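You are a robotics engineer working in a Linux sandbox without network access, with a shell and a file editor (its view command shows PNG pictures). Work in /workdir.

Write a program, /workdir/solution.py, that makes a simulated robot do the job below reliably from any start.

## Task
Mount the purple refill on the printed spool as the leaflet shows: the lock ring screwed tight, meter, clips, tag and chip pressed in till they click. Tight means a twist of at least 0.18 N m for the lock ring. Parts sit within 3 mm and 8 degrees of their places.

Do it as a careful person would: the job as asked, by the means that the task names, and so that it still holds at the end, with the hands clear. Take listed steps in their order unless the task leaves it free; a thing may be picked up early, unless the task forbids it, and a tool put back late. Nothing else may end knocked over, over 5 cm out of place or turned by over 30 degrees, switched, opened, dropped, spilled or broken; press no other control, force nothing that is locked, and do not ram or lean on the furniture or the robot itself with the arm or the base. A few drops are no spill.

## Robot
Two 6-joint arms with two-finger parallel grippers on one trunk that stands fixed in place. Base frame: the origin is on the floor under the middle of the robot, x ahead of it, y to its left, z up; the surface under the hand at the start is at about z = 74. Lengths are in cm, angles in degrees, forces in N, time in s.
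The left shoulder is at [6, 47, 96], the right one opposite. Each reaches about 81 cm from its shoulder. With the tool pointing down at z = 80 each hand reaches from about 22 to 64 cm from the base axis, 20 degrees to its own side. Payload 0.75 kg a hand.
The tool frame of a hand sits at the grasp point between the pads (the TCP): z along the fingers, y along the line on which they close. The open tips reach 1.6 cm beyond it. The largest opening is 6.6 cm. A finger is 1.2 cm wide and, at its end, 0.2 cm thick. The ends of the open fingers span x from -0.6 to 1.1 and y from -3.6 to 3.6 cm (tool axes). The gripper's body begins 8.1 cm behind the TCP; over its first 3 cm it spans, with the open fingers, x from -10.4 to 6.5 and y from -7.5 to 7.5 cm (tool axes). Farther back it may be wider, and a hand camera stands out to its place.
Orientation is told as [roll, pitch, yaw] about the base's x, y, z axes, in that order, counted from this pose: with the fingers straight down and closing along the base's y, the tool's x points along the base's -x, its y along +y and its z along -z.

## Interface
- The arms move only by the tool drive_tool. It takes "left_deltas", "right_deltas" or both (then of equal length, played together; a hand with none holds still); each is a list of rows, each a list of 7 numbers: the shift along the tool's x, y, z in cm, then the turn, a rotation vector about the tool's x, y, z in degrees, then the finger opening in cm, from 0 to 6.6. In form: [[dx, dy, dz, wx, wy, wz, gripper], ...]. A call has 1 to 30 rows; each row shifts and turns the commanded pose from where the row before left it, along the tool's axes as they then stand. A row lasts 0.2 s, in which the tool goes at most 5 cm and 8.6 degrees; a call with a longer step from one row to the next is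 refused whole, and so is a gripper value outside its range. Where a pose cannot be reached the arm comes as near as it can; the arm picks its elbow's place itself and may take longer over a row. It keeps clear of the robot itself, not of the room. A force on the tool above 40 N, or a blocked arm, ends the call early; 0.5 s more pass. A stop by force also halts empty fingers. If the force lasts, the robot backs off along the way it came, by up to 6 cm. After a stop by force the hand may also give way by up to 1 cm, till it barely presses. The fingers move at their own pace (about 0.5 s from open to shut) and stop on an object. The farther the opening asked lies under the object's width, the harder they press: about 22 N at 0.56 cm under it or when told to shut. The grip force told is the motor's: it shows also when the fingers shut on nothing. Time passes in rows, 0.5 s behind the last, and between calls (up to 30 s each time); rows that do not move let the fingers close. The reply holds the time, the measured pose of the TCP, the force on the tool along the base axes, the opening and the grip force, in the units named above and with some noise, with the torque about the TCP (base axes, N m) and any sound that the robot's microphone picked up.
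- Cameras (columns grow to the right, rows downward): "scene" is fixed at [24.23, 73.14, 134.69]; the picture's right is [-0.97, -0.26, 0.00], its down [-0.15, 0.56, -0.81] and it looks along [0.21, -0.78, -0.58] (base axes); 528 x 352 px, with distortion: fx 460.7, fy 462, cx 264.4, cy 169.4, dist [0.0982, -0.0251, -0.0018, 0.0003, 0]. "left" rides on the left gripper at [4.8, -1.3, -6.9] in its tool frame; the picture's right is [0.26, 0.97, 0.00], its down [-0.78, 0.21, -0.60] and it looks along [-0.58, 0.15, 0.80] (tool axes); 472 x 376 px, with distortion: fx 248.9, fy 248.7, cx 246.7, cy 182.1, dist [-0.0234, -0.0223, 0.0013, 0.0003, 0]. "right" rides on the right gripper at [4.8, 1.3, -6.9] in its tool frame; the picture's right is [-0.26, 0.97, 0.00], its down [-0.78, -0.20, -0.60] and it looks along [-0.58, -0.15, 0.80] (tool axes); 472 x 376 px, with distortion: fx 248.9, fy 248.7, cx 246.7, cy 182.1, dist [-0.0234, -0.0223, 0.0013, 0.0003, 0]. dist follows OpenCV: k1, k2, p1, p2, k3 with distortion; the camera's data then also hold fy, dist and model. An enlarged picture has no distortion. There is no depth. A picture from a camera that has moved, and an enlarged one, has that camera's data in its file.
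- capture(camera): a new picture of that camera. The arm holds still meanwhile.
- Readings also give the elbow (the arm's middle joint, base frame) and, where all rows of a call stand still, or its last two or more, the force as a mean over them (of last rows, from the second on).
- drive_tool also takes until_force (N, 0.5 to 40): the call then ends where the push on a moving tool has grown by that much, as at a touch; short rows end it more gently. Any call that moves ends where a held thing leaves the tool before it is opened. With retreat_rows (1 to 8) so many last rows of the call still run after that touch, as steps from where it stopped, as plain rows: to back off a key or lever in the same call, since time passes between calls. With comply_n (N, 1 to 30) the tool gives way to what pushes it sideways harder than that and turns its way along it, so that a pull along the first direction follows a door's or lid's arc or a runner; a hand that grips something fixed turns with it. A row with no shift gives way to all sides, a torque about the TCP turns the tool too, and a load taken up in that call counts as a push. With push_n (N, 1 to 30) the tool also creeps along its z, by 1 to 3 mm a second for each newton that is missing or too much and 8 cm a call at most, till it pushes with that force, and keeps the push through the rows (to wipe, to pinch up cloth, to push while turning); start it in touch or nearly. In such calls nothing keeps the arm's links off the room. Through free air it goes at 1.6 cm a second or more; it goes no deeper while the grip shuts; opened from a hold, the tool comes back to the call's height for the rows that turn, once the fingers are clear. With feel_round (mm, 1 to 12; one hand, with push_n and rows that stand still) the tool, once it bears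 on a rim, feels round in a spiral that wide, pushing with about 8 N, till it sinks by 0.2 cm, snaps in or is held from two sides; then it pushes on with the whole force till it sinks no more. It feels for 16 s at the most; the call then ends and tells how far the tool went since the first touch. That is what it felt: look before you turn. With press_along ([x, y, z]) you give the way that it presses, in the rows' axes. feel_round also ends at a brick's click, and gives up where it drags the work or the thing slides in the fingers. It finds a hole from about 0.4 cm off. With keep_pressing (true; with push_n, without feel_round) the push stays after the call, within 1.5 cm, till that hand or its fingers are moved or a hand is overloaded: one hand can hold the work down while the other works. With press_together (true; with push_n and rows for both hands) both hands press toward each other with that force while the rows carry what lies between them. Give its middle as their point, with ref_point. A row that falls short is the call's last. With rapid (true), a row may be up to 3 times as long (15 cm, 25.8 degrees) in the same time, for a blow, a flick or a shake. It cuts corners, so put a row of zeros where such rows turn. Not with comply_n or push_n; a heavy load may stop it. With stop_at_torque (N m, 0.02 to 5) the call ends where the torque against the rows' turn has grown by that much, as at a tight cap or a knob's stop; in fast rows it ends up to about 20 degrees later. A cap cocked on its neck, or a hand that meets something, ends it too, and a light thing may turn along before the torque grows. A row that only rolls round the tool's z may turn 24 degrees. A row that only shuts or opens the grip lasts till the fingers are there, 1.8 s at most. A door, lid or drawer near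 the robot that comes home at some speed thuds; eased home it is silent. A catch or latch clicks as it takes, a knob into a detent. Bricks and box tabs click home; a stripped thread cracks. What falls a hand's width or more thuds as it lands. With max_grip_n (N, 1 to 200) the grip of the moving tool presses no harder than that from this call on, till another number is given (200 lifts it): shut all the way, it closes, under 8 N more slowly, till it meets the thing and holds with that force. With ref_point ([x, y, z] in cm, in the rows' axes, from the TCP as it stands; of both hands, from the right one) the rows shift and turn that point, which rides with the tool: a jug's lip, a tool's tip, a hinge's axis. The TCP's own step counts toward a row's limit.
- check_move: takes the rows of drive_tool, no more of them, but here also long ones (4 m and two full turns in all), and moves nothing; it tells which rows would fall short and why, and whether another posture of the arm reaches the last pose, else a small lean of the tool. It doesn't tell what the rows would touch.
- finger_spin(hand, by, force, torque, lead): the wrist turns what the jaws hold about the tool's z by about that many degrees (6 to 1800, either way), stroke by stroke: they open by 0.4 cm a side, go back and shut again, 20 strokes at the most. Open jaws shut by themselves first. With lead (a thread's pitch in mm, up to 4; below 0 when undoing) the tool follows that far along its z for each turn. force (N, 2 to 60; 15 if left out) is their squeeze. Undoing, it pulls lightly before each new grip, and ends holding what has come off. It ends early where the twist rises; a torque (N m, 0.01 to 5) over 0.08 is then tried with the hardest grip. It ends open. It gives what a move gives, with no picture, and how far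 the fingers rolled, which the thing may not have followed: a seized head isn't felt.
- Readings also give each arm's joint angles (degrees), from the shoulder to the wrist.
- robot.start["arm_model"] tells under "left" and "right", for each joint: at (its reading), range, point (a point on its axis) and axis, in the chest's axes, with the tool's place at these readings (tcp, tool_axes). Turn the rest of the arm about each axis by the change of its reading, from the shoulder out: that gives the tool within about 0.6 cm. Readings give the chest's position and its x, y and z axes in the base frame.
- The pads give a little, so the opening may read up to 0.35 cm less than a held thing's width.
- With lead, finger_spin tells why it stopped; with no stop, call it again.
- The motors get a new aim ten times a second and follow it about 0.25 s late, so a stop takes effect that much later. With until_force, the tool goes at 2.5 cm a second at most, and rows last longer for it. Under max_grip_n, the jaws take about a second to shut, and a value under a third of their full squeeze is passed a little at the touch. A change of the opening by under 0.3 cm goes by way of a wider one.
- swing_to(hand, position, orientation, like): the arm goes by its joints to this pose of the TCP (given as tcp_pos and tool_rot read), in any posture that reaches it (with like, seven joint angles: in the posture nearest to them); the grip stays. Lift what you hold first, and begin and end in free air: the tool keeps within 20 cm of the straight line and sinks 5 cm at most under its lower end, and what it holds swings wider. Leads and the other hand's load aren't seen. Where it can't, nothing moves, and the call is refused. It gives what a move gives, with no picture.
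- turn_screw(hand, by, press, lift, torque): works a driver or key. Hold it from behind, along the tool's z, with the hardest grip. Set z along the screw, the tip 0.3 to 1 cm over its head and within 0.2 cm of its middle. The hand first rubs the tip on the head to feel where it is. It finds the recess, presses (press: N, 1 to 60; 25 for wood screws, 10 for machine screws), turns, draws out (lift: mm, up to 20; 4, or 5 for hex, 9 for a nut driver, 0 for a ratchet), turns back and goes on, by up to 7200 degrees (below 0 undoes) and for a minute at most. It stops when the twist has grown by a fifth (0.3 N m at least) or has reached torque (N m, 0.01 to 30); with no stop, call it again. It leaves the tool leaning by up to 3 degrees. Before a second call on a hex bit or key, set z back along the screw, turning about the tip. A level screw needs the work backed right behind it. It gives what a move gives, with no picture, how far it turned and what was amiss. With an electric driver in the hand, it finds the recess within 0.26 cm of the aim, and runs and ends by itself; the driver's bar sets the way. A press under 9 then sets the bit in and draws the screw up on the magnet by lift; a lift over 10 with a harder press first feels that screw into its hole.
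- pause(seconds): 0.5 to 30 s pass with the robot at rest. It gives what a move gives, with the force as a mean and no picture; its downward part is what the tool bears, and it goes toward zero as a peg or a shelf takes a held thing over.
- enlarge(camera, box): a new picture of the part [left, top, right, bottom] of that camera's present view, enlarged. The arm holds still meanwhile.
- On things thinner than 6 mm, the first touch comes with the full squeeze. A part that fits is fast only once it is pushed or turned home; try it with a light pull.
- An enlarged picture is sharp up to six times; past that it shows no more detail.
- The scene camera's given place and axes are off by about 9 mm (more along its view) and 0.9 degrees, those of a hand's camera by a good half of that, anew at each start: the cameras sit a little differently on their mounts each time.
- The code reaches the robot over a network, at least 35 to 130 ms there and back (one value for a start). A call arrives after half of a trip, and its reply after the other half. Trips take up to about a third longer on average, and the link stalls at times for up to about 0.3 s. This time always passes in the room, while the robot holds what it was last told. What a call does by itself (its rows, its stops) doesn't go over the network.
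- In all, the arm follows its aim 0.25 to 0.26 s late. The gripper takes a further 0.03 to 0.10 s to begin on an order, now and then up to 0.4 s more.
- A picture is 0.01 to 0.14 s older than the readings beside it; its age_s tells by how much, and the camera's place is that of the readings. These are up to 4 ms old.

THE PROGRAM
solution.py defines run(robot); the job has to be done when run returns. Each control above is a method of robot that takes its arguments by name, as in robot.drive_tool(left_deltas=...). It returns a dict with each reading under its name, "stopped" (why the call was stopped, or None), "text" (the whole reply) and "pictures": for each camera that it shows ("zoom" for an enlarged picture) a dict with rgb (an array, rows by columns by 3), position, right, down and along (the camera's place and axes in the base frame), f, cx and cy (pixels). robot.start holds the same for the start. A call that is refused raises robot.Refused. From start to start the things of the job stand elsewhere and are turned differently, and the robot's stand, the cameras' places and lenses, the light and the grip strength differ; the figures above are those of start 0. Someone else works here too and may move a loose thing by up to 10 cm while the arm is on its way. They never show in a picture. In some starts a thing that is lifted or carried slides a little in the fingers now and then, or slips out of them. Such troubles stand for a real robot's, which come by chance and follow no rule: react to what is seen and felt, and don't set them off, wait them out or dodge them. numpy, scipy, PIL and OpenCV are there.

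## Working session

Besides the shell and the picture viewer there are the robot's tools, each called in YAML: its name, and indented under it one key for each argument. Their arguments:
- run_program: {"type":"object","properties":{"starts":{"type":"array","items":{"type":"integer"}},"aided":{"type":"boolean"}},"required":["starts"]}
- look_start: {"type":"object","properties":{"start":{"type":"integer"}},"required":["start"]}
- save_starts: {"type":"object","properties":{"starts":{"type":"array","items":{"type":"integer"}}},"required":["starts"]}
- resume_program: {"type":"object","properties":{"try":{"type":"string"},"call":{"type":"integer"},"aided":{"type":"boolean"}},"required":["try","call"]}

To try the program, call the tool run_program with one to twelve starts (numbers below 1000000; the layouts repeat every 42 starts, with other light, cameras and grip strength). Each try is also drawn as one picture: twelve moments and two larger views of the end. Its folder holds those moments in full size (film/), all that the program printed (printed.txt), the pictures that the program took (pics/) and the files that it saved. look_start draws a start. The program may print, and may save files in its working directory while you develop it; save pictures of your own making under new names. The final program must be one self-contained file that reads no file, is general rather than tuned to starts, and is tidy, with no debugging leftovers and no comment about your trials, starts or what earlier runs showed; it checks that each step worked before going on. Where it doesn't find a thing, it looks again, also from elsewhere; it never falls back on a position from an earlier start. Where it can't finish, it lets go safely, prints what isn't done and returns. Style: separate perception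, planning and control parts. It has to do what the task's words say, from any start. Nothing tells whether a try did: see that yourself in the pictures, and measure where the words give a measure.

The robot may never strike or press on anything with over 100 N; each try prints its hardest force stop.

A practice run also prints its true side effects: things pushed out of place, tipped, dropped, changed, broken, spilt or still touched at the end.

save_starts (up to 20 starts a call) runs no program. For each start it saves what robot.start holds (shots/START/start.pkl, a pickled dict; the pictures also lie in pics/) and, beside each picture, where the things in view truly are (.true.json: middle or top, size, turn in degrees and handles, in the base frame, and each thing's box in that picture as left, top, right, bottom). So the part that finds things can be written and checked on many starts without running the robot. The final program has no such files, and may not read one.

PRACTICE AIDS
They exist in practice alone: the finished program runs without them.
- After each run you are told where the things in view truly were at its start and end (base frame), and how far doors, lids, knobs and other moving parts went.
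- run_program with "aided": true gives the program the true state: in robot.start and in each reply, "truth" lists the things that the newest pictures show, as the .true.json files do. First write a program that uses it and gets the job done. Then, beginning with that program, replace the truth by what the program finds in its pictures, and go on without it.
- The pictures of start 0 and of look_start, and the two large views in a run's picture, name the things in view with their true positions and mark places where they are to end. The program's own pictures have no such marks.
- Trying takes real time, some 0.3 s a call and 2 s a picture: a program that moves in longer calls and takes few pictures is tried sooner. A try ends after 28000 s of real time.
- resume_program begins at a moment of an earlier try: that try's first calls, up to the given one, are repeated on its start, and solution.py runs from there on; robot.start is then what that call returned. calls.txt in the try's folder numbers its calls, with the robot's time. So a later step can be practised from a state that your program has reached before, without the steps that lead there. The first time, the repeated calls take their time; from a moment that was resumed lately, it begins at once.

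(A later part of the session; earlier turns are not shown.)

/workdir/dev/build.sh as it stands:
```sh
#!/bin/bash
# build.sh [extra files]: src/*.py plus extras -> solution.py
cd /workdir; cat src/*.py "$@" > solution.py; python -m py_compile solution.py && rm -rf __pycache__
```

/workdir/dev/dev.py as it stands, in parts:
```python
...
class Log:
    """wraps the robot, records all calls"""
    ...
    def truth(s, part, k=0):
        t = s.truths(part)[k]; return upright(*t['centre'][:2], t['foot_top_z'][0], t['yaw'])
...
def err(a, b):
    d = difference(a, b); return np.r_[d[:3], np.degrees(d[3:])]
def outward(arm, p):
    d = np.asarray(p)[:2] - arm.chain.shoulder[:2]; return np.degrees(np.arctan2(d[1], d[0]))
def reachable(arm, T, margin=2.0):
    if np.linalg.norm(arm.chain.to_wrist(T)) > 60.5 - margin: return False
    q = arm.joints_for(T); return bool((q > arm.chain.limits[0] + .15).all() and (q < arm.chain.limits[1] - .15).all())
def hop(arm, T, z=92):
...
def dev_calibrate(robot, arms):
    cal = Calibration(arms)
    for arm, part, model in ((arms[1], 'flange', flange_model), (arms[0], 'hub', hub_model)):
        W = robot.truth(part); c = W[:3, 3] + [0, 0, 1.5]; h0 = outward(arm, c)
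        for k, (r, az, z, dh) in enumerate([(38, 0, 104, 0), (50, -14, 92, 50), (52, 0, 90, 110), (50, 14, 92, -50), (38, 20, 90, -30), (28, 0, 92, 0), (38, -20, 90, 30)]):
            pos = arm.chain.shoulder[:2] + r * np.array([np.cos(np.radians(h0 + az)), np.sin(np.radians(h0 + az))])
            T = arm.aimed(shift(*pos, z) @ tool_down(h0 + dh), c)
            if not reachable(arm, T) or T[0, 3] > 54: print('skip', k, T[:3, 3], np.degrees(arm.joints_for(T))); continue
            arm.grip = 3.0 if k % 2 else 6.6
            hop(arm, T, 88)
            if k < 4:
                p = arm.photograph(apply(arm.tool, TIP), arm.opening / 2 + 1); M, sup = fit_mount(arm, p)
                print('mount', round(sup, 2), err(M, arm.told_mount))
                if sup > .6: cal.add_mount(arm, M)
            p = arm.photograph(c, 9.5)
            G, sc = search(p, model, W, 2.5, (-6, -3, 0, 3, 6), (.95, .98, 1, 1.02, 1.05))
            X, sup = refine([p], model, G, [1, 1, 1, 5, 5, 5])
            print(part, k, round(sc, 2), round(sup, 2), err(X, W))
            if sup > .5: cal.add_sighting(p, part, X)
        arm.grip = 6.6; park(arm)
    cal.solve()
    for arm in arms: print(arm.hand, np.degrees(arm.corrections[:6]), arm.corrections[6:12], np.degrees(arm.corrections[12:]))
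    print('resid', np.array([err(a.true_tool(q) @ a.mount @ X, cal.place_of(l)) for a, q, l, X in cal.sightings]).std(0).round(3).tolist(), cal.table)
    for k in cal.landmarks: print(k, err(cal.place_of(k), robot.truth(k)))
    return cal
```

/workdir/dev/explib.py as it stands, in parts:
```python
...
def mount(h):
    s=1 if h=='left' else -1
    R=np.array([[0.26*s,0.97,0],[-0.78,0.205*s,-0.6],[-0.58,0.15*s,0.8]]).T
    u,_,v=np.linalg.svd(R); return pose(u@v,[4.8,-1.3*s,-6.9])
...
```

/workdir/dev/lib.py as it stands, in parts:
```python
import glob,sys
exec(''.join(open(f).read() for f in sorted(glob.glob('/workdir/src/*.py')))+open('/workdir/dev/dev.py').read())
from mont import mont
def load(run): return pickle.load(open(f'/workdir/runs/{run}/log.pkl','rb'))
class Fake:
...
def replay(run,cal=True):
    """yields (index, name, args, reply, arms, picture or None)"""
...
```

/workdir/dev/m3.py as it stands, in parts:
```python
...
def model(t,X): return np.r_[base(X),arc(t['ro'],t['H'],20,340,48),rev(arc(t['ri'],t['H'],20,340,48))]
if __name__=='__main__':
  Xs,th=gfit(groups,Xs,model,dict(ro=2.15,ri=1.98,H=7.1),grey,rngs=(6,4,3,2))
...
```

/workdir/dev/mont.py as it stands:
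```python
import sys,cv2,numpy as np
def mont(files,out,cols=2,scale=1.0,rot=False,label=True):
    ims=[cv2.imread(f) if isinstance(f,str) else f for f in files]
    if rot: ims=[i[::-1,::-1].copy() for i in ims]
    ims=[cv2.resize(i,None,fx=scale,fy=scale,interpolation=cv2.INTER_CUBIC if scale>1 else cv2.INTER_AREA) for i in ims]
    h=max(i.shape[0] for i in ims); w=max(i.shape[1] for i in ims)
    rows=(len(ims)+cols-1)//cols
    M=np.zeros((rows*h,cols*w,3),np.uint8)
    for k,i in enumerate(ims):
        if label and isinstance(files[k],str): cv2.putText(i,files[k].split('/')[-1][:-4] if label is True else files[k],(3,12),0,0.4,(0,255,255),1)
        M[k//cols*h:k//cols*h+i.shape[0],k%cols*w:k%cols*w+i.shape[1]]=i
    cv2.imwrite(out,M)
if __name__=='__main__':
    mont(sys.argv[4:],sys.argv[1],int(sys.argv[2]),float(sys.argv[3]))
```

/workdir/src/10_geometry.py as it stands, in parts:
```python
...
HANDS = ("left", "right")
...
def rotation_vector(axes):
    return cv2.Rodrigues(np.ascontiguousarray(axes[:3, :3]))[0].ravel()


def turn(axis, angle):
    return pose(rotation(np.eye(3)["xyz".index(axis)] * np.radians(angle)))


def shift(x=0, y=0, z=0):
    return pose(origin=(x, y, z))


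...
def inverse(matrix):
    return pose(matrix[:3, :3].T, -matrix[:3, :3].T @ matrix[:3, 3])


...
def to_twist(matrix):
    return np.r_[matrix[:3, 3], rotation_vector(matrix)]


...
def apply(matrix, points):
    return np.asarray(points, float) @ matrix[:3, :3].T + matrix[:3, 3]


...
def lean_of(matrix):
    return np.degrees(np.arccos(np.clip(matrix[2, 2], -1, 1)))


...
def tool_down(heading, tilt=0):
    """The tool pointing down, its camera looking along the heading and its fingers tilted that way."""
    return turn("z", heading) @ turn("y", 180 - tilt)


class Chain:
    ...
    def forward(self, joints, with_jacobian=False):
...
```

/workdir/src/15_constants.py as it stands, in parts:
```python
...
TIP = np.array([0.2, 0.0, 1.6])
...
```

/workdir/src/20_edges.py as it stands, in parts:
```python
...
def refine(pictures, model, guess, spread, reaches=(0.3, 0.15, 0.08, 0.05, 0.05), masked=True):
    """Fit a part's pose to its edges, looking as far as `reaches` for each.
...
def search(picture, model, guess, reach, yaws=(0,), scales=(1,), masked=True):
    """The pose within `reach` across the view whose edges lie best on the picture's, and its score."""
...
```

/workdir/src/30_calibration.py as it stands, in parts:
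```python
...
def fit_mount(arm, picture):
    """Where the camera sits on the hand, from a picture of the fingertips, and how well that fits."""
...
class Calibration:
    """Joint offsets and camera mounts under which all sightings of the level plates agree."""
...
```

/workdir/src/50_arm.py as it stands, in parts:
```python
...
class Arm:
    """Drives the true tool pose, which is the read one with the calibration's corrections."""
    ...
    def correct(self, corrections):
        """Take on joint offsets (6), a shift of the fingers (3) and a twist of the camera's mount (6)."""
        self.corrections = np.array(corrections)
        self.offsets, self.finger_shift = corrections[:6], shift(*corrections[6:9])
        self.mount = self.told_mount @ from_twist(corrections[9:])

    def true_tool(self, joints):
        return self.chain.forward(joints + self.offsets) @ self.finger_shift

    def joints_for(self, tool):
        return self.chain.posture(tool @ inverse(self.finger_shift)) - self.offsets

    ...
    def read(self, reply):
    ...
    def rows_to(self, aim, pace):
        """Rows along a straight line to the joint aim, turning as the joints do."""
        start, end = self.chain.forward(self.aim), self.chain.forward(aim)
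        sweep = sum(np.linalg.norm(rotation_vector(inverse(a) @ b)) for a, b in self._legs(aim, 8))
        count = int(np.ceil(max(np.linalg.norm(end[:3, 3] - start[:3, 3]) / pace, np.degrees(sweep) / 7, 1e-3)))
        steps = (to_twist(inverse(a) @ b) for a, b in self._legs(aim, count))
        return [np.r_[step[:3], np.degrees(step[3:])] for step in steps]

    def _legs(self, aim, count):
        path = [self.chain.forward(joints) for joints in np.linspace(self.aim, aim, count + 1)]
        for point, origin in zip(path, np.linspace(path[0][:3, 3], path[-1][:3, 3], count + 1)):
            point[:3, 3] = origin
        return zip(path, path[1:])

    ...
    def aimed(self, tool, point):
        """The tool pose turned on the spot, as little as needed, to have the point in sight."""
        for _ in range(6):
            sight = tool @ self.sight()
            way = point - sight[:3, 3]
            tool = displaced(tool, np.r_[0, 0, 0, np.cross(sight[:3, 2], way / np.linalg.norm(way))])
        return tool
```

run_program:
  starts: [10,16]
  aided: true

```text
start 10: the program crashed; ended at 17 s after 16 calls; force stops 0; side effects: none; picture: runs/010_start10/film.png
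truly, at the start (base frame, cm): spool hub middle [47.5, 12.7, 77.5], turned 135.0 degrees; refill coil middle [49.6, 30.9, 76.1], turned 83.0 degrees; spool flange middle [51.6, -6.2, 74.6], turned 94.0 degrees; desiccant pod middle [32.2, 15.9, 76.8], turned 23.0 degrees; lock ring middle [26.9, 2.3, 74.6], turned -94.0 degrees; humidity meter middle [28.2, 37.0, 74.8], turned -142.0 degrees; filament clip middle [31.2, -3.8, 74.6], turned 89.0 degrees; filament clip middle [34.7, -8.0, 74.6], turned 135.0 degrees; material tag middle [38.4, -13.7, 74.6], turned 54.0 degrees; colour chip middle [33.4, 2.0, 74.6], turned 120.0 degrees; blue pulley middle [42.0, 43.0, 74.8], turned 90.0 degrees; folded blue t-shirt middle [60.0, -34.8, 77.1], turned -89.0 degrees; folded blue t-shirt middle [60.8, -34.3, 75.0], turned -91.0 degrees; leaflet middle [72.7, 10.6, 87.3], turned -83.0 degrees
truly, at the end (base frame, cm): spool hub middle [47.5, 12.7, 77.5], turned 135.0 degrees; refill coil middle [49.6, 30.9, 76.1], turned 83.0 degrees; spool flange middle [51.6, -6.2, 74.6], turned 94.0 degrees; desiccant pod middle [32.2, 15.9, 76.8], turned 23.0 degrees; lock ring middle [26.9, 2.3, 74.6], turned -94.0 degrees; humidity meter middle [28.2, 37.0, 74.8], turned -142.0 degrees; filament clip middle [31.2, -3.8, 74.6], turned 89.0 degrees; filament clip middle [34.7, -8.0, 74.6], turned 135.0 degrees; material tag middle [38.4, -13.7, 74.6], turned 54.0 degrees; colour chip middle [33.4, 2.0, 74.6], turned 120.0 degrees; blue pulley middle [42.0, 43.0, 74.8], turned 90.0 degrees; brown mailer right inner wall middle [37.3, 52.9, 74.1], turned to -0.0 degrees (shut 90.0, open 0.0); brown mailer right wall top middle [37.3, 56.2, 74.1], turned to -0.0 degrees (shut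 90.0, open 0.0); brown mailer right front ear middle [29.2, 60.8, 74.1], turned to -0.0 degrees (shut 90.0, open 0.0); brown mailer right outer wall middle [37.3, 59.6, 74.1], turned to -0.0 degrees (shut 90.0, open 0.0); brown mailer right back ear middle [45.4, 60.8, 74.1], turned to 0.0 degrees (shut 90.0, open 0.0)
truly, parts that move: brown mailer right inner wall turns from 90 (shut) to 0 (open) degrees: -0 at the start, -0 to -0 on the way, -0 at the end; brown mailer right wall top turns from 90 (shut) to 0 (open) degrees: -0 at the start, -0 to -0 on the way, -0 at the end; brown mailer right front ear turns from 90 (shut) to 0 (open) degrees: -0 at the start, -0 to -0 on the way, -0 at the end; brown mailer right outer wall turns from 90 (shut) to 0 (open) degrees: -0 at the start, -0 to -0 on the way, -0 at the end; brown mailer right back ear turns from 90 (shut) to 0 (open) degrees: 0 at the start, 0 to 0 on the way, 0 at the end
mount 0.92 [-0.54 -0.2   0.16 -0.06  0.    0.18]
flange 0 0.98 0.86 [-0.   -0.61  0.89 -0.2  -1.15 -0.8 ]
mount 0.91 [-0.52 -0.2   0.12 -0.07  0.01  0.11]
flange 1 0.87 0.76 [-0.38 -0.76 -0.27 -0.79 -0.32 -0.31]
mount 0.94 [-0.54 -0.19  0.15 -0.06  0.02  0.19]
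flange 2 0.97 0.82 [ 0.02  0.38  1.    0.97 -0.91  0.26]
mount 0.91 [-0.51 -0.2   0.13 -0.03  0.    0.07]
flange 3 0.96 0.84 [-0.46  1.13  1.17  0.92 -1.25 -0.3 ]
flange 4 0.96 0.85 [-1.23  1.7   1.08  1.74 -0.67  0.33]
Traceback (most recent call last):
  File "solution.py", line 684, in run
    cal = dev_calibrate(robot, arms)
  File "solution.py", line 662, in dev_calibrate
    hop(arm, T, 88)
    ~~~^^^^^^^^^^^^
  File "solution.py", line 649, in hop
    return arm.move(T)
           ~~~~~~~~^^^
  File "solution.py", line 566, in move
    stopped = self.drive(self.rows_to(aim, pace), **options)
  File "solution.py", line 542, in drive
    self.read(self.robot.drive_tool(**{f"{self.hand}_deltas": deltas}, **options))
              ~~~~~~~~~~~~~~~~~~~~~^^^^^^^^^^^^^^^^^^^^^^^^^^^^^^^^^^^^^^^^^^^^^^
  File "solution.py", line 618, in call
    r = getattr(s.r, name)(**k); s.log.append((name, k, r))
Refused: row 1 steps farther than a row can; nothing moved

start 16: the program crashed; ended at 17 s after 16 calls; force stops 0; side effects: none; picture: runs/010_start16/film.png
truly, at the start (base frame, cm): spool hub middle [47.5, 11.2, 77.5], turned -88.0 degrees; refill coil middle [52.6, 30.5, 76.1], turned -114.0 degrees; spool flange middle [48.7, -6.3, 74.6], turned 81.0 degrees; desiccant pod middle [38.8, 28.0, 76.8], turned -55.0 degrees; lock ring middle [29.5, 2.4, 74.6], turned -77.0 degrees; humidity meter middle [30.0, 25.9, 74.8], turned 92.0 degrees; filament clip middle [26.9, -5.5, 74.6], turned -8.0 degrees; filament clip middle [32.5, 33.5, 74.6], turned 126.0 degrees; material tag middle [31.4, -9.2, 74.6], turned 166.0 degrees; colour chip middle [36.8, -6.8, 74.6], turned -29.0 degrees; blue pulley middle [42.0, 43.0, 74.8], turned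 90.0 degrees
truly, at the end (base frame, cm): spool hub middle [47.5, 11.2, 77.5], turned -88.0 degrees; refill coil middle [52.6, 30.5, 76.1], turned -114.0 degrees; spool flange middle [48.7, -6.3, 74.6], turned 81.0 degrees; desiccant pod middle [38.8, 28.0, 76.8], turned -55.0 degrees; lock ring middle [29.5, 2.4, 74.6], turned -77.0 degrees; humidity meter middle [30.0, 25.9, 74.8], turned 92.0 degrees; filament clip middle [26.9, -5.5, 74.6], turned -8.0 degrees; filament clip middle [32.5, 33.5, 74.6], turned 126.0 degrees; material tag middle [31.4, -9.2, 74.6], turned 166.0 degrees; colour chip middle [36.8, -6.8, 74.6], turned -29.0 degrees; blue pulley middle [42.0, 43.0, 74.8], turned 90.0 degrees; brown mailer right inner wall middle [37.3, 52.9, 74.1], turned to -0.0 degrees (shut 90.0, open 0.0); brown mailer right wall top middle [37.3, 56.2, 74.1], turned to -0.0 degrees (shut 90.0, open 0.0); brown mailer right front ear middle [29.2, 60.8, 74.1], turned to -0.0 degrees (shut 90.0, open 0.0); brown mailer right outer wall middle [37.3, 59.6, 74.1], turned to -0.0 degrees (shut 90.0, open 0.0); brown mailer right back ear middle [45.3, 60.8, 74.1], turned to 0.0 degrees (shut 90.0, open 0.0)
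truly, parts that move: brown mailer right inner wall turns from 90 (shut) to 0 (open) degrees: -0 at the start, -0 to -0 on the way, -0 at the end; brown mailer right wall top turns from 90 (shut) to 0 (open) degrees: -0 at the start, -0 to -0 on the way, -0 at the end; brown mailer right front ear turns from 90 (shut) to 0 (open) degrees: -0 at the start, -0 to -0 on the way, -0 at the end; brown mailer right outer wall turns from 90 (shut) to 0 (open) degrees: -0 at the start, -0 to -0 on the way, -0 at the end; brown mailer right back ear turns from 90 (shut) to 0 (open) degrees: 0 at the start, 0 to 0 on the way, 0 at the end
mount 0.81 [ 0.32  0.31 -0.24  0.12 -0.   -0.54]
flange 0 0.92 0.89 [ 0.81 -2.31 -0.86 -2.17  0.89 -3.14]
mount 0.91 [ 0.33  0.33 -0.3   0.12  0.03 -0.41]
flange 1 0.91 0.86 [-0.6  -0.82 -1.11 -3.21  3.17 -1.64]
mount 0.86 [ 0.32  0.31 -0.25  0.1   0.01 -0.5 ]
flange 2 0.97 0.9 [ 0.45 -0.28 -0.29 -1.33 -0.35 -2.77]
mount 0.92 [ 0.33  0.32 -0.29  0.12  0.02 -0.47]
flange 3 0.97 0.88 [ 1.36 -1.06  0.95  0.03 -2.32 -2.79]
flange 4 0.87 0.86 [ 1.27  0.15  1.66  1.87 -1.87 -1.08]
Traceback (most recent call last):
  File "solution.py", line 684, in run
    cal = dev_calibrate(robot, arms)
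  File "solution.py", line 662, in dev_calibrate
    hop(arm, T, 88)
    ~~~^^^^^^^^^^^^
  File "solution.py", line 649, in hop
    return arm.move(T)
           ~~~~~~~~^^^
  File "solution.py", line 566, in move
    stopped = self.drive(self.rows_to(aim, pace), **options)
  File "solution.py", line 542, in drive
    self.read(self.robot.drive_tool(**{f"{self.hand}_deltas": deltas}, **options))
              ~~~~~~~~~~~~~~~~~~~~~^^^^^^^^^^^^^^^^^^^^^^^^^^^^^^^^^^^^^^^^^^^^^^
  File "solution.py", line 618, in call
    r = getattr(s.r, name)(**k); s.log.append((name, k, r))
Refused: row 1 steps farther than a row can; nothing moved
```

```bash
cd /workdir; python - <<'E'
s=open('src/50_arm.py').read()
s=s.replace("sweep = sum(np.linalg.norm(rotation_vector(inverse(a) @ b)) for a, b in self._legs(aim, 8))","sweep = 8 * max(np.linalg.norm(rotation_vector(inverse(a) @ b)) for a, b in self._legs(aim, 8))").replace("np.degrees(sweep) / 7,","np.degrees(sweep) / 7.5,")
open('src/50_arm.py','w').write(s)
s=open('dev/dev.py').read()
s=s.replace("return bool((q >","return bool(q[4] > .4 and abs(q[3]) < 1.4 and (q >")
s=s.replace("(38, 0, 104, 0), (50, -14, 92, 50), (52, 0, 90, 110), (50, 14, 92, -50), (38, 20, 90, -30), (28, 0, 92, 0), (38, -20, 90, 30)","(40, 0, 104, 0), (50, -12, 92, 50), (54, 0, 90, 100), (50, 12, 92, -50), (40, 16, 94, -30), (30, 0, 102, 0), (40, -16, 94, 30)")
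open('dev/dev.py','w').write(s)
E
cd dev; python - <<'E'
from lib import *
rb=Fake(load('009_start6')[0][2]); arm=Arm(rb,'left')
for c in ([39,1,75],[47,17,75],[58,8,75],[55,0,75]):
    c=np.array(c,float); h0=outward(arm,c); print(c)
    for k, (r, az, z, dh) in enumerate([(40, 0, 104, 0), (50, -12, 92, 50), (54, 0, 90, 100), (50, 12, 92, -50), (40, 16, 94, -30), (30, 0, 102, 0), (40, -16, 94, 30)]):
        pos = arm.chain.shoulder[:2] + r * np.array([np.cos(np.radians(h0 + az)), np.sin(np.radians(h0 + az))])
        T = arm.aimed(shift(*pos, z) @ tool_down(h0 + dh), c); print('  ',reachable(arm,T),np.degrees(arm.joints_for(T)).round(0),round(180-lean_of(T)))
E
cd ..; dev/build.sh dev/dev.py dev/x1.py
```

```text
[39.  1. 75.]
   True [52. -1. 97.  4. 70. -6.] 15
   True [ 75.  25.  85. -25.  63.  78.] 24
   True [50. 32. 76. 13. 59. 87.] 17
   True [ 33.  29.  78.  26.  71. -83.] 25
   True [ 23.   5. 115.  40.  54. -87.] 34
   True [ 51. -28. 129.   7.  51. -10.] 29
   True [ 83.   2. 119. -39.  46.  80.] 34
[47. 17. 75.]
   True [34.  4. 89.  4. 82. -4.] 7
   True [ 55.  35.  66. -18.  85.  75.] 19
   True [ 33.  49.  44.   9.  94. 100.] 12
   True [ 16.  40.  59.  20.  93. -78.] 23
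   True [  7.   9. 106.  31.  64. -79.] 28
   True [ 33. -24. 125.   6.  58.  -8.] 22
   True [ 64.   6. 111. -30.  57.  72.] 27
[58.  8. 75.]
   True [ 35.  -8. 106.   5.  57.  -8.] 25
   True [ 58.  17. 102. -39.  40.  89.] 36
   True [ 31.  22. 102.  43.  23.  47.] 41
   True [ 14.  20.  97.  37.  49. -94.] 34
   True [  5.   1. 123.  52.  44. -99.] 41
   True [ 33. -32. 135.   9.  42. -13.] 36
   True [ 66.  -2. 127. -54.  35.  93.] 42
[55.  0. 75.]
   True [ 42.  -9. 109.   6.  53.  -8.] 28
   True [ 65.  16. 106. -45.  34.  94.] 39
   False [ 38.  21. 106.  68.  19.  19.] 48
   True [ 21.  18. 101.  42.  43. -98.] 37
   True [  12.    0.  125.   56.   42. -103.] 43
   True [ 40. -33. 136.   9.  40. -14.] 38
   True [ 73.  -3. 129. -60.  33.  98.] 44
```

run_program:
  starts: [10,16]
  aided: true

```text
start 10: the program ran to its end; ended at 204 s after 151 calls; force stops 0; side effects: none; picture: runs/011_start10/film.png
truly, at the start (base frame, cm): spool hub middle [47.5, 12.7, 77.5], turned 135.0 degrees; refill coil middle [49.6, 30.9, 76.1], turned 83.0 degrees; spool flange middle [51.6, -6.2, 74.6], turned 94.0 degrees; desiccant pod middle [32.2, 15.9, 76.8], turned 23.0 degrees; lock ring middle [26.9, 2.3, 74.6], turned -94.0 degrees; humidity meter middle [28.2, 37.0, 74.8], turned -142.0 degrees; filament clip middle [31.2, -3.8, 74.6], turned 89.0 degrees; filament clip middle [34.7, -8.0, 74.6], turned 135.0 degrees; material tag middle [38.4, -13.7, 74.6], turned 54.0 degrees; colour chip middle [33.4, 2.0, 74.6], turned 120.0 degrees; blue pulley middle [42.0, 43.0, 74.8], turned 90.0 degrees; folded blue t-shirt middle [60.0, -34.8, 77.1], turned -89.0 degrees; folded blue t-shirt middle [60.8, -34.3, 75.0], turned -91.0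 degrees; leaflet middle [72.7, 10.6, 87.3], turned -83.0 degrees
truly, at the end (base frame, cm): spool hub middle [47.5, 12.7, 77.5], turned 135.0 degrees; refill coil middle [49.6, 30.9, 76.1], turned 83.0 degrees; spool flange middle [51.6, -6.2, 74.6], turned 94.0 degrees; desiccant pod middle [32.2, 15.9, 76.8], turned 23.0 degrees; lock ring middle [26.9, 2.3, 74.6], turned -94.0 degrees; humidity meter middle [28.2, 37.0, 74.8], turned -142.0 degrees; filament clip middle [31.2, -3.8, 74.6], turned 89.0 degrees; filament clip middle [34.7, -8.0, 74.6], turned 135.0 degrees; material tag middle [38.4, -13.7, 74.6], turned 54.0 degrees; colour chip middle [33.4, 2.0, 74.6], turned 120.0 degrees; blue pulley middle [42.0, 43.0, 74.8], turned 90.0 degrees; brown mailer right inner wall middle [37.3, 52.9, 74.1], turned to -0.0 degrees (shut 90.0, open 0.0); brown mailer right wall top middle [37.3, 56.2, 74.1], turned to -0.0 degrees (shut 90.0, open 0.0); brown mailer right front ear middle [29.2, 60.8, 74.1], turned to -0.0 degrees (shut 90.0, open 0.0); brown mailer right outer wall middle [37.3, 59.6, 74.1], turned to -0.0 degrees (shut 90.0, open 0.0); brown mailer right back ear middle [45.4, 60.8, 74.1], turned to 0.0 degrees (shut 90.0, open 0.0)
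truly, parts that move: brown mailer right inner wall turns from 90 (shut) to 0 (open) degrees: -0 at the start, -0 to -0 on the way, -0 at the end; brown mailer right wall top turns from 90 (shut) to 0 (open) degrees: -0 at the start, -0 to -0 on the way, -0 at the end; brown mailer right front ear turns from 90 (shut) to 0 (open) degrees: -0 at the start, -0 to -0 on the way, -0 at the end; brown mailer right outer wall turns from 90 (shut) to 0 (open) degrees: -0 at the start, -0 to -0 on the way, -0 at the end; brown mailer right back ear turns from 90 (shut) to 0 (open) degrees: 0 at the start, 0 to 0 on the way, 0 at the end
mount 0.92 [-0.54 -0.2   0.16 -0.04 -0.    0.15]
flange 0 0.97 0.88 [ 0.03 -0.6   0.88 -0.21 -1.2  -0.86]
mount 0.94 [-0.52 -0.21  0.12 -0.11  0.03  0.15]
flange 1 0.89 0.82 [-0.35 -0.69 -0.12 -0.7  -0.42 -0.32]
mount 0.95 [-0.54 -0.19  0.15 -0.06  0.01  0.2 ]
flange 2 0.97 0.89 [ 0.14  0.2   0.93  0.75 -1.05 -0.03]
mount 0.91 [-0.53 -0.21  0.13 -0.09  0.02  0.16]
flange 3 0.93 0.78 [-0.51  1.05  1.1   0.76 -1.19 -0.28]
flange 4 0.96 0.85 [-0.73  1.18  1.28  1.22 -0.99 -0.03]
flange 5 0.95 0.79 [-0.25 -0.46  0.85  0.08 -1.   -0.59]
flange 6 0.86 0.78 [-0.91 -0.63 -0.35 -0.64 -0.12 -0.06]
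mount 0.91 [-0.07 -0.39 -0.67  0.05  0.01 -0.21]
hub 0 0.85 0.84 [ 0.67  1.05 -0.44  1.8  -1.17 -1.95]
mount 0.94 [-0.05 -0.41 -0.71  0.04  0.02 -0.18]
hub 1 0.8 0.84 [ 1.01  0.69  0.29  2.2  -1.91 -2.1 ]
mount 0.96 [-0.07 -0.4  -0.67  0.04  0.01 -0.24]
hub 2 0.89 0.87 [ 0.07  0.89 -0.61  2.35 -1.17 -2.16]
mount 0.64 [-0.24 -0.27 -0.33 -0.02  0.03  0.  ]
hub 3 0.87 0.85 [-0.16  0.47 -0.94  1.24 -0.2  -2.34]
hub 4 0.84 0.86 [-0.63  0.18 -0.99  1.16 -0.32 -2.71]
hub 5 0.83 0.87 [ 0.49  0.8  -0.54  1.98 -1.37 -2.04]
hub 6 0.78 0.84 [ 1.16  0.23  0.56  1.96 -2.33 -2.24]
left [-0.59  0.33 -0.08  1.56 -0.41 -0.03] [ 0.16  0.47 -0.24 -0.39  0.38 -0.52] [ 0.27 -0.22 -0.27]
right [-0.57  0.39  0.19  1.41  0.31 -0.92] [ 0.01 -0.05  0.   -0.06  0.38  0.45] [ 0.07  0.06 -0.16]
resid [0.089, 0.12, 0.107, 0.331, 0.369, 0.126] 74.1527258594959
flange [-0.36 -0.07  0.15  0.    0.   -0.55]
hub [ 0.14  0.43  0.15  0.    0.   -1.28]
skip ring 0
above (32.41 2.18 76.68 yaw -64.8 lean 0.5) [ 0.4 -1.2  1.6]
   #69 drive_tool ["stopped in row 15 (left hand): the force on the tool changed by as much as was asked; the commanded pose now lies on the row's line, as far along as the tool got"]
touch True (32.31 2.25 75.38 yaw -64.9 lean 0.3) [-0.3 -1.   2.8]
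push (32.32 2.26 75.38 yaw -64.9 lean 0.4) [-2.8  5.6 12.6]
up 1 (32.30 2.26 75.38 yaw -64.9 lean 0.3) [-0.7  1.  -0.2]
skip meter 0
skip clip 0
above (34.85 -3.78 76.41 yaw 60.0 lean 0.1) [-3.4 -4.2  1.2]
   #115 drive_tool ["stopped in row 12 (right hand): the force on the tool changed by as much as was asked; the commanded pose now lies on the row's line, as far along as the tool got"]
touch True (34.82 -3.99 75.55 yaw 59.3 lean 0.8) [-2.2 -4.1 -0.1]
push (34.84 -3.94 75.48 yaw 59.3 lean 0.7) [ -6.8 -10.6  13.4]
up 1 (34.84 -3.96 75.49 yaw 59.3 lean 0.8) [-1.  -0.5 -0.4]
skip tag 0

start 16: the program ran to its end; ended at 199 s after 148 calls; force stops 0; side effects: none; picture: runs/011_start16/film.png
truly, at the start (base frame, cm): spool hub middle [47.5, 11.2, 77.5], turned -88.0 degrees; refill coil middle [52.6, 30.5, 76.1], turned -114.0 degrees; spool flange middle [48.7, -6.3, 74.6], turned 81.0 degrees; desiccant pod middle [38.8, 28.0, 76.8], turned -55.0 degrees; lock ring middle [29.5, 2.4, 74.6], turned -77.0 degrees; humidity meter middle [30.0, 25.9, 74.8], turned 92.0 degrees; filament clip middle [26.9, -5.5, 74.6], turned -8.0 degrees; filament clip middle [32.5, 33.5, 74.6], turned 126.0 degrees; material tag middle [31.4, -9.2, 74.6], turned 166.0 degrees; colour chip middle [36.8, -6.8, 74.6], turned -29.0 degrees; blue pulley middle [42.0, 43.0, 74.8], turned 90.0 degrees
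truly, at the end (base frame, cm): spool hub middle [47.5, 11.2, 77.5], turned -88.0 degrees; refill coil middle [52.6, 30.5, 76.1], turned -114.0 degrees; spool flange middle [48.7, -6.3, 74.6], turned 81.0 degrees; desiccant pod middle [38.8, 28.0, 76.8], turned -55.0 degrees; lock ring middle [29.5, 2.4, 74.6], turned -77.0 degrees; humidity meter middle [30.0, 25.9, 74.8], turned 92.0 degrees; filament clip middle [26.9, -5.5, 74.6], turned -8.0 degrees; filament clip middle [32.5, 33.5, 74.6], turned 126.0 degrees; material tag middle [31.4, -9.2, 74.6], turned 166.0 degrees; colour chip middle [36.8, -6.8, 74.6], turned -29.0 degrees; blue pulley middle [42.0, 43.0, 74.8], turned 90.0 degrees; brown mailer right inner wall middle [37.3, 52.9, 74.1], turned to -0.0 degrees (shut 90.0, open 0.0); brown mailer right wall top middle [37.3, 56.2, 74.1], turned to -0.0 degrees (shut 90.0, open 0.0); brown mailer right front ear middle [29.2, 60.8, 74.1], turned to -0.0 degrees (shut 90.0, open 0.0); brown mailer right outer wall middle [37.3, 59.6, 74.1], turned to -0.0 degrees (shut 90.0, open 0.0); brown mailer right back ear middle [45.3, 60.8, 74.1], turned to 0.0 degrees (shut 90.0, open 0.0)
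truly, parts that move: brown mailer right inner wall turns from 90 (shut) to 0 (open) degrees: -0 at the start, -0 to -0 on the way, -0 at the end; brown mailer right wall top turns from 90 (shut) to 0 (open) degrees: -0 at the start, -0 to -0 on the way, -0 at the end; brown mailer right front ear turns from 90 (shut) to 0 (open) degrees: -0 at the start, -0 to -0 on the way, -0 at the end; brown mailer right outer wall turns from 90 (shut) to 0 (open) degrees: -0 at the start, -0 to -0 on the way, -0 at the end; brown mailer right back ear turns from 90 (shut) to 0 (open) degrees: 0 at the start, 0 to 0 on the way, 0 at the end; brown mailer right lid wing turns from 90 (shut) to 0 (open) degrees: 0 at the start, 0 to 0 on the way, 0 at the end
mount 0.9 [ 0.32  0.31 -0.24  0.11 -0.   -0.49]
flange 0 0.92 0.88 [ 0.95 -2.33 -0.78 -2.31  0.65 -3.29]
mount 0.92 [ 0.33  0.32 -0.29  0.13  0.03 -0.49]
flange 1 0.9 0.85 [-0.45 -0.81 -1.04 -3.08  2.85 -1.82]
mount 0.96 [ 0.32  0.31 -0.24  0.1   0.   -0.52]
flange 2 0.97 0.95 [ 0.56 -0.49 -0.24 -1.83 -0.59 -3.25]
mount 1.0 [ 0.33  0.32 -0.29  0.11  0.03 -0.47]
flange 3 0.95 0.85 [ 1.26 -1.17  0.66 -0.31 -1.95 -2.81]
flange 4 0.89 0.88 [ 1.46 -0.87  0.91  0.45 -1.51 -2.11]
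flange 5 0.9 0.83 [ 0.4  -1.81 -1.06 -1.21  1.61 -2.42]
flange 6 0.88 0.85 [-1.16 -0.23 -1.19 -1.31  3.77 -0.66]
mount 0.94 [-0.23  0.03 -0.17  0.05  0.   -0.18]
hub 0 0.85 0.89 [-1.15 -0.28  0.19 -1.55  1.84  1.46]
mount 0.99 [-0.21  0.03 -0.22  0.12  0.02 -0.19]
hub 1 0.88 0.88 [-1.06  0.89 -0.66 -0.07  2.06  2.34]
mount 0.95 [-0.23  0.03 -0.18  0.06  0.01 -0.2 ]
hub 2 0.88 0.85 [-0.59 -0.24  0.32 -1.38  2.28  1.7 ]
mount 0.94 [-0.21  0.03 -0.21  0.12  0.02 -0.15]
hub 3 0.8 0.91 [ 0.05 -0.51  1.09 -2.75  1.36  1.78]
hub 4 0.79 0.92 [ 0.54 -0.38  1.36 -2.94  0.75  2.36]
hub 5 0.79 0.93 [-0.83  0.11 -0.02 -1.54  1.63  1.78]
hub 6 0.78 0.91 [-0.5   1.83 -0.85  0.25  1.34  2.92]
left [ 0.48  0.09 -0.01 -1.27 -0.43 -0.14] [ 0.19 -0.47  0.03 -0.01  0.27 -0.03] [-0.11 -0.06 -0.17]
right [-0.82 -0.16 -0.08  1.5  -0.76 -0.38] [ 0.08 -0.14 -0.39  0.1  -0.2  -0.44] [-0.44 -0.16 -0.87]
resid [0.271, 0.44, 0.375, 0.757, 0.846, 0.312] 74.35323115869829
flange [ 0.73 -1.28  0.35  0.    0.   -3.18]
hub [-0.52 -0.14  0.35  0.    0.    1.2 ]
skip coil -70
skip ring 0
above (34.99 2.32 76.56 yaw -62.1 lean 0.5) [ 0.3 -0.5  0.9]
   #66 drive_tool ["stopped in row 11 (left hand): the force on the tool changed by as much as was asked; the commanded pose now lies on the row's line, as far along as the tool got"]
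touch True (34.95 2.57 75.53 yaw -62.1 lean 0.2) [-1.4  0.4  0.3]
push (34.98 2.55 75.52 yaw -62.1 lean 0.2) [-4.5  5.4 13.1]
up 1 (34.96 2.56 75.53 yaw -62.1 lean 0.2) [-1.2 -1.   0.7]
skip meter 0
skip clip 0
above (30.36 -5.50 76.52 yaw 63.6 lean 0.0) [-0.7 -1.1  0.6]
   #112 drive_tool ["stopped in row 9 (right hand): the force on the tool changed by as much as was asked; the commanded pose now lies on the row's line, as far along as the tool got"]
touch True (30.34 -5.62 75.74 yaw 63.6 lean 0.4) [-0.3 -1.7 -0.1]
push (30.38 -5.58 75.74 yaw 63.5 lean 0.3) [-4.5 -8.6 14. ]
up 1 (30.33 -5.64 75.74 yaw 63.6 lean 0.5) [ 0.8 -0.2 -1.6]
skip tag 0
```

```bash
cd /workdir/dev; cat > c1.py <<'E'
from lib import *
import os
def sightings(run):
    f=f'/tmp/s_{run}.pkl'
    if os.path.exists(f): return pickle.load(open(f,'rb'))
    out=[]; L=load(run); rb=Log.__new__(Log); rb.log=L[:1]; first=pickle.load(open(f'/workdir/runs/{run}/shots.pkl','rb'))[0][1]; prev={}
    for i,n,k,r,arms,p in replay(run,False):
        if i>=first: break
        if n=='drive_tool':
            for h,a in arms.items():
                if h+'_deltas' in k: prev[h]=(prev.get(h,(0,a.chain.rest))[1],a.joints.copy())
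        if not p: continue
        a=p.arm; part,model=('flange',flange_model) if a.hand=='right' else ('hub',hub_model); W=rb.truth(part)
        if L[i+1][0]=='enlarge':
            M,sup=fit_mount(a,p); out.append((a.hand,'m',M,sup))
        else:
            G,sc=search(p,model,W,2.5,(-6,-3,0,3,6),(.95,.98,1,1.02,1.05)); X,sup=refine([p],model,G,[1,1,1,5,5,5])
            out.append((a.hand,'s',p.joints,inverse(p.camera)@X,W,prev[a.hand][1]-prev[a.hand][0]))
    pickle.dump(out,open(f,'wb')); return out
def grav(ch,q):
    T,J=ch.forward(q,True); com=apply(T,[0,0,-11]); Jv=J[:3]+np.cross(J[3:].T,com-T[:3,3]).T
    return -Jv[2]
if __name__=='__main__':
  for run in ('011_start10','011_start16'):
    S=sightings(run); rb=Fake(load(run)[0][2])
    for h in HANDS:
        a=Arm(rb,h); D=[s for s in S if s[0]==h and s[1]=='s']; Ms=[s[2] for s in S if s[0]==h and s[1]=='m' and s[3]>.8]
        G=[grav(a.chain,s[2]) for s in D]
        for mode in ('none','sag','play','dir','gain'):
            def res(v,raw=False):
                a.correct(v[:15]); out=[]
                for s,g in zip(D,G):
                    ex={'none':0,'sag':g/[1,40,30,9,9,9],'play':np.tanh(g/.7),'dir':np.sign(s[5]),'gain':s[2]-[.7,.3,1.5,0,1.2,0]}[mode]*v[15:21]
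                    out.append(err(a.true_tool(s[2]+ex)@a.mount@s[3],s[4]))
                out=np.array(out)
                if raw: return out
                return np.r_[(out/[.04,.04,.04,.15,.15,.3]).ravel(),v[:15]/Calibration.ARM_SPREAD,v[15:]/np.radians(2),np.concatenate([to_twist(shift(*-TIP)@a.mount@inverse(M)@shift(*TIP))/Calibration.MOUNT_SPREAD for M in Ms])]
            s=least_squares(res,np.zeros(21),x_scale='jac'); v=s.x
            print(run,h,mode,'cost %.0f'%s.cost,'off',np.degrees(v[:6]),'ex',np.degrees(v[15:]),'fs',v[6:9],'sd',res(v,True).std(0))
E
python c1.py
```

```text
011_start10 left none cost 43 off [-0.39 -0.32  0.47  1.87 -0.85  1.08] ex [0. 0. 0. 0. 0. 0.] fs [0.03 0.1  0.26] sd [0.06 0.08 0.03 0.06 0.21 0.11]
011_start10 left sag cost 27 off [-0.4  -0.51 -1.27  1.9  -0.68  1.06] ex [-0.    0.12  1.7   0.44 -0.9   0.  ] fs [0.02 0.1  0.32] sd [0.04 0.04 0.03 0.11 0.16 0.05]
011_start10 left play cost 37 off [-0.4  -0.12  0.14  1.9  -0.74  1.04] ex [-0.   -0.21  0.25  0.05 -0.09  0.04] fs [0.03 0.12 0.3 ] sd [0.04 0.07 0.04 0.06 0.2  0.06]
011_start10 left dir cost 29 off [-0.4  -0.4   0.39  1.85 -0.67  1.09] ex [ 0.03  0.   -0.02 -0.05  0.1   0.13] fs [0.05 0.1  0.35] sd [0.04 0.05 0.03 0.1  0.15 0.12]
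011_start10 left gain cost 17 off [-0.44 -0.38  0.65  1.9  -0.96  1.08] ex [-0.15 -0.62 -0.82 -0.2  -0.59  0.07] fs [0.06 0.03 0.24] sd [0.02 0.02 0.02 0.06 0.12 0.1 ]
011_start10 right none cost 50 off [-0.98  0.02  0.37  1.6   0.14 -2.18] ex [0. 0. 0. 0. 0. 0.] fs [-0.06 -0.09  0.45] sd [0.06 0.05 0.08 0.06 0.27 0.07]
011_start10 right sag cost 34 off [-1.02  0.75 -0.12  1.61  0.11 -2.23] ex [-0.   -0.43  0.42 -0.52 -0.57  0.  ] fs [-0.05 -0.07  0.28] sd [0.06 0.05 0.03 0.16 0.15 0.1 ]
011_start10 right play cost 48 off [-0.96  0.01  0.17  1.57  0.05 -2.13] ex [ 0.    0.02  0.3  -0.12 -0.02  0.02] fs [-0.07 -0.1   0.41] sd [0.06 0.05 0.07 0.08 0.22 0.09]
011_start10 right dir cost 35 off [-0.91  0.06  0.41  1.55  0.13 -2.11] ex [ 0.04 -0.19 -0.18  0.17 -0.03 -0.02] fs [-0.03 -0.18  0.42] sd [0.04 0.05 0.05 0.12 0.19 0.13]
011_start10 right gain cost 26 off [-0.93  0.48  0.4   1.61 -0.42 -2.23] ex [-0.76 -0.95 -0.74  0.16 -0.52 -0.16] fs [ 0.05 -0.09  0.07] sd [0.04 0.03 0.04 0.15 0.19 0.06]
011_start16 left none cost 41 off [ 1.2  -0.07  0.32 -2.61 -1.06 -0.13] ex [0. 0. 0. 0. 0. 0.] fs [-0.02  0.04  0.33] sd [0.04 0.09 0.04 0.14 0.1  0.2 ]
011_start16 left sag cost 28 off [ 1.22  0.21 -0.99 -2.58 -0.75 -0.15] ex [ 0.   -0.17  1.05  0.63 -0.65 -0.  ] fs [-0.02  0.06  0.36] sd [0.05 0.06 0.03 0.08 0.11 0.04]
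011_start16 left play cost 38 off [ 1.2  -0.03  0.08 -2.58 -0.94 -0.16] ex [-0.   -0.05  0.14  0.09 -0.03 -0.05] fs [-0.01  0.05  0.37] sd [0.03 0.08 0.05 0.12 0.1  0.13]
011_start16 left dir cost 24 off [ 1.2  -0.12  0.18 -2.6  -0.85 -0.14] ex [ 0.02 -0.07 -0.07 -0.13  0.05  0.06] fs [-0.    0.02  0.42] sd [0.03 0.05 0.04 0.08 0.07 0.11]
011_start16 left gain cost 21 off [ 1.2   0.16  0.14 -2.6  -1.01 -0.13] ex [-0.35 -0.72 -0.7  -0.48 -0.47 -0.02] fs [0.04 0.01 0.23] sd [0.04 0.05 0.02 0.09 0.07 0.05]
011_start16 right none cost 60 off [-0.49 -0.76  0.9   2.67 -1.62 -3.84] ex [0. 0. 0. 0. 0. 0.] fs [0.01 0.01 0.23] sd [0.09 0.04 0.06 0.14 0.23 0.21]
011_start16 right sag cost 45 off [-0.5  -1.31 -0.76  2.69 -1.52 -3.9 ] ex [-0.    0.32  1.78  0.42 -0.66 -0.  ] fs [ 0.   -0.01  0.31] sd [0.06 0.04 0.05 0.2  0.13 0.14]
011_start16 right play cost 53 off [-0.5  -0.3   0.28  2.67 -1.52 -3.87] ex [-0.   -0.53  0.49  0.18  0.13 -0.04] fs [0.03 0.02 0.31] sd [0.08 0.05 0.06 0.13 0.19 0.1 ]
011_start16 right dir cost 39 off [-0.45 -0.88  0.84  2.74 -1.34 -3.85] ex [ 0.24 -0.13 -0.25  0.23 -0.05  0.59] fs [ 0.08 -0.11  0.38] sd [0.03 0.05 0.05 0.14 0.16 0.18]
011_start16 right gain cost 36 off [-0.44 -0.64  0.93  2.67 -1.67 -3.8 ] ex [-0.21 -0.51 -0.58 -0.1  -0.08  0.14] fs [ 0.06 -0.01  0.13] sd [0.04 0.04 0.04 0.14 0.15 0.12]
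```

```bash
cd /workdir/dev; cat > c2.py <<'E'
from c1 import *
sets=[]
for run in ('011_start10','011_start16'):
    S=sightings(run); rb=Fake(load(run)[0][2])
    for h in HANDS:
        a=Arm(rb,h); D=[s for s in S if s[0]==h and s[1]=='s']; Ms=[s[2] for s in S if s[0]==h and s[1]=='m' and s[3]>.8]
        sets.append((a,D,Ms,[grav(a.chain,s[2]) for s in D]))
SP=np.r_[np.radians([1,1,1,2.5,2.5,2.5]),[.3]*3,[.6]*3,np.radians([.5]*3),.03,.03,.3]
def fit(modes):
    def one(v,ex,k,raw=False):
        a,D,Ms,G=sets[k]; a.correct(v[:15]); out=[]
        for s,g in zip(D,G):
            dq=0; sc=1
            for m,e in zip(modes,ex):
                if m=='scale': sc=1+e[0]
                else: dq=dq+{'sag':g/[1,40,30,9,9,9],'play':np.tanh(g/.7),'dir':np.sign(s[5]),'gain':s[2]-[.7,.3,1.5,0,1.2,0]}[m]*e
            X=s[3].copy(); X[:3,3]*=sc
            out.append(err(a.true_tool(s[2]+dq)@a.mount@X,shift(*v[15:17])@s[4]@turn('z',v[17])))
        out=np.array(out)
        if raw: return out
        return np.r_[(out/[.04,.04,.04,.12,.12,.1]).ravel(),v/SP,np.concatenate([to_twist(shift(*-TIP)@a.mount@inverse(M)@shift(*TIP))/Calibration.MOUNT_SPREAD for M in Ms])]
    def res(v): return np.concatenate([one(v[18*k:18*k+18],v[72:].reshape(-1,6),k) for k in range(4)]+[v[72:]/np.radians(1)])
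    s=least_squares(res,np.zeros(72+6*len(modes)),x_scale='jac',max_nfev=7); v=s.x
    r=np.concatenate([one(v[18*k:18*k+18],v[72:].reshape(-1,6),k,True) for k in range(4)])
    print(modes,'cost %.0f'%s.cost,'sd',r.std(0).round(3).tolist(),'fs z',v[8:72:18]); print(np.degrees(v[72:].reshape(-1,6)))
    return r
for m in ([],['scale'],['scale','sag'],['scale','dir'],['scale','gain'],['scale','sag','dir']): r=fit(m)
E
time python c2.py
```

```text
[] cost 24966 sd [0.582, 0.612, 0.645, 1.308, 1.359, 1.156] fs z [-0.06  0.13  0.06 -0.04]
[]
['scale'] cost 24956 sd [0.583, 0.611, 0.646, 1.308, 1.359, 1.156] fs z [-0.06  0.13  0.05 -0.04]
[[0.02 0.   0.   0.   0.   0.  ]]
['scale', 'sag'] cost 24912 sd [0.582, 0.605, 0.645, 1.306, 1.354, 1.158] fs z [-0.06  0.13  0.06 -0.04]
[[ 0.03  0.    0.   -0.    0.    0.  ]
 [-0.   -0.01 -0.03  0.05 -0.08 -0.09]]
['scale', 'dir'] cost 24677 sd [0.577, 0.606, 0.626, 1.291, 1.353, 1.163] fs z [-0.06  0.13  0.05 -0.04]
[[ 0.02  0.   -0.    0.    0.   -0.  ]
 [ 0.01 -0.05  0.04  0.01  0.02  0.03]]
['scale', 'gain'] cost 24829 sd [0.569, 0.611, 0.646, 1.313, 1.353, 1.153] fs z [-0.06  0.13  0.05 -0.04]
[[ 0.03 -0.    0.    0.   -0.   -0.  ]
 [ 0.11  0.01 -0.03 -0.03  0.08  0.01]]
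['scale', 'sag', 'dir'] cost 24619 sd [0.576, 0.601, 0.625, 1.289, 1.348, 1.165] fs z [-0.06  0.13  0.06 -0.04]
[[ 0.02 -0.    0.   -0.    0.    0.  ]
 [ 0.   -0.   -0.03  0.05 -0.1  -0.09]
 [ 0.   -0.05  0.04  0.01  0.02  0.03]]
real	0m23.850s
user	0m27.515s
sys	0m0.084s
```

```bash
cd /workdir/dev; python - <<'E'
s=open('c2.py').read()
s=s.replace("s=least_squares(res,np.zeros(72+6*len(modes)),x_scale='jac',max_nfev=7); v=s.x","v=np.zeros(72+6*len(modes))\n    for it in range(3):\n        r=res(v); J=np.array([(res(v+e*1e-4)-r)/1e-4 for e in np.eye(len(v))]).T; v=v-np.linalg.lstsq(J,r,rcond=None)[0]\n    cost=(res(v)**2).sum()/2").replace("s.cost","cost")
open('c2.py','w').write(s)
E
time python c2.py
```

```text
[] cost 222 sd [0.067, 0.07, 0.054, 0.144, 0.192, 0.118] fs z [0.32 0.4  0.36 0.28]
[]
['scale'] cost 177 sd [0.045, 0.057, 0.04, 0.148, 0.194, 0.112] fs z [-0.05  0.   -0.02 -0.12]
[[0.6 0.  0.  0.  0.  0. ]]
['scale', 'sag'] cost 156 sd [0.04, 0.054, 0.038, 0.137, 0.189, 0.099] fs z [-0.07 -0.02 -0.04 -0.14]
[[ 0.7   0.   -0.    0.    0.   -0.  ]
 [ 0.    0.26  0.47  0.24 -0.05 -0.  ]]
['scale', 'dir'] cost 163 sd [0.046, 0.053, 0.041, 0.135, 0.19, 0.1] fs z [ 0.01  0.06  0.04 -0.05]
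[[ 0.55 -0.    0.   -0.   -0.    0.  ]
 [ 0.01 -0.   -0.02 -0.06  0.    0.02]]
['scale', 'gain'] cost 150 sd [0.038, 0.051, 0.039, 0.134, 0.187, 0.102] fs z [0.06 0.14 0.1  0.02]
[[ 0.33  0.   -0.    0.    0.   -0.  ]
 [-0.11 -0.32 -0.4  -0.12 -0.19  0.01]]
['scale', 'sag', 'dir'] cost 152 sd [0.041, 0.05, 0.037, 0.135, 0.188, 0.101] fs z [-0.09 -0.03 -0.06 -0.15]
[[ 0.7  -0.    0.    0.    0.    0.  ]
 [ 0.    0.27  0.52  0.07 -0.06 -0.  ]
 [-0.02 -0.02 -0.03 -0.05  0.    0.01]]
real	0m14.689s
user	0m15.008s
sys	0m0.106s
```

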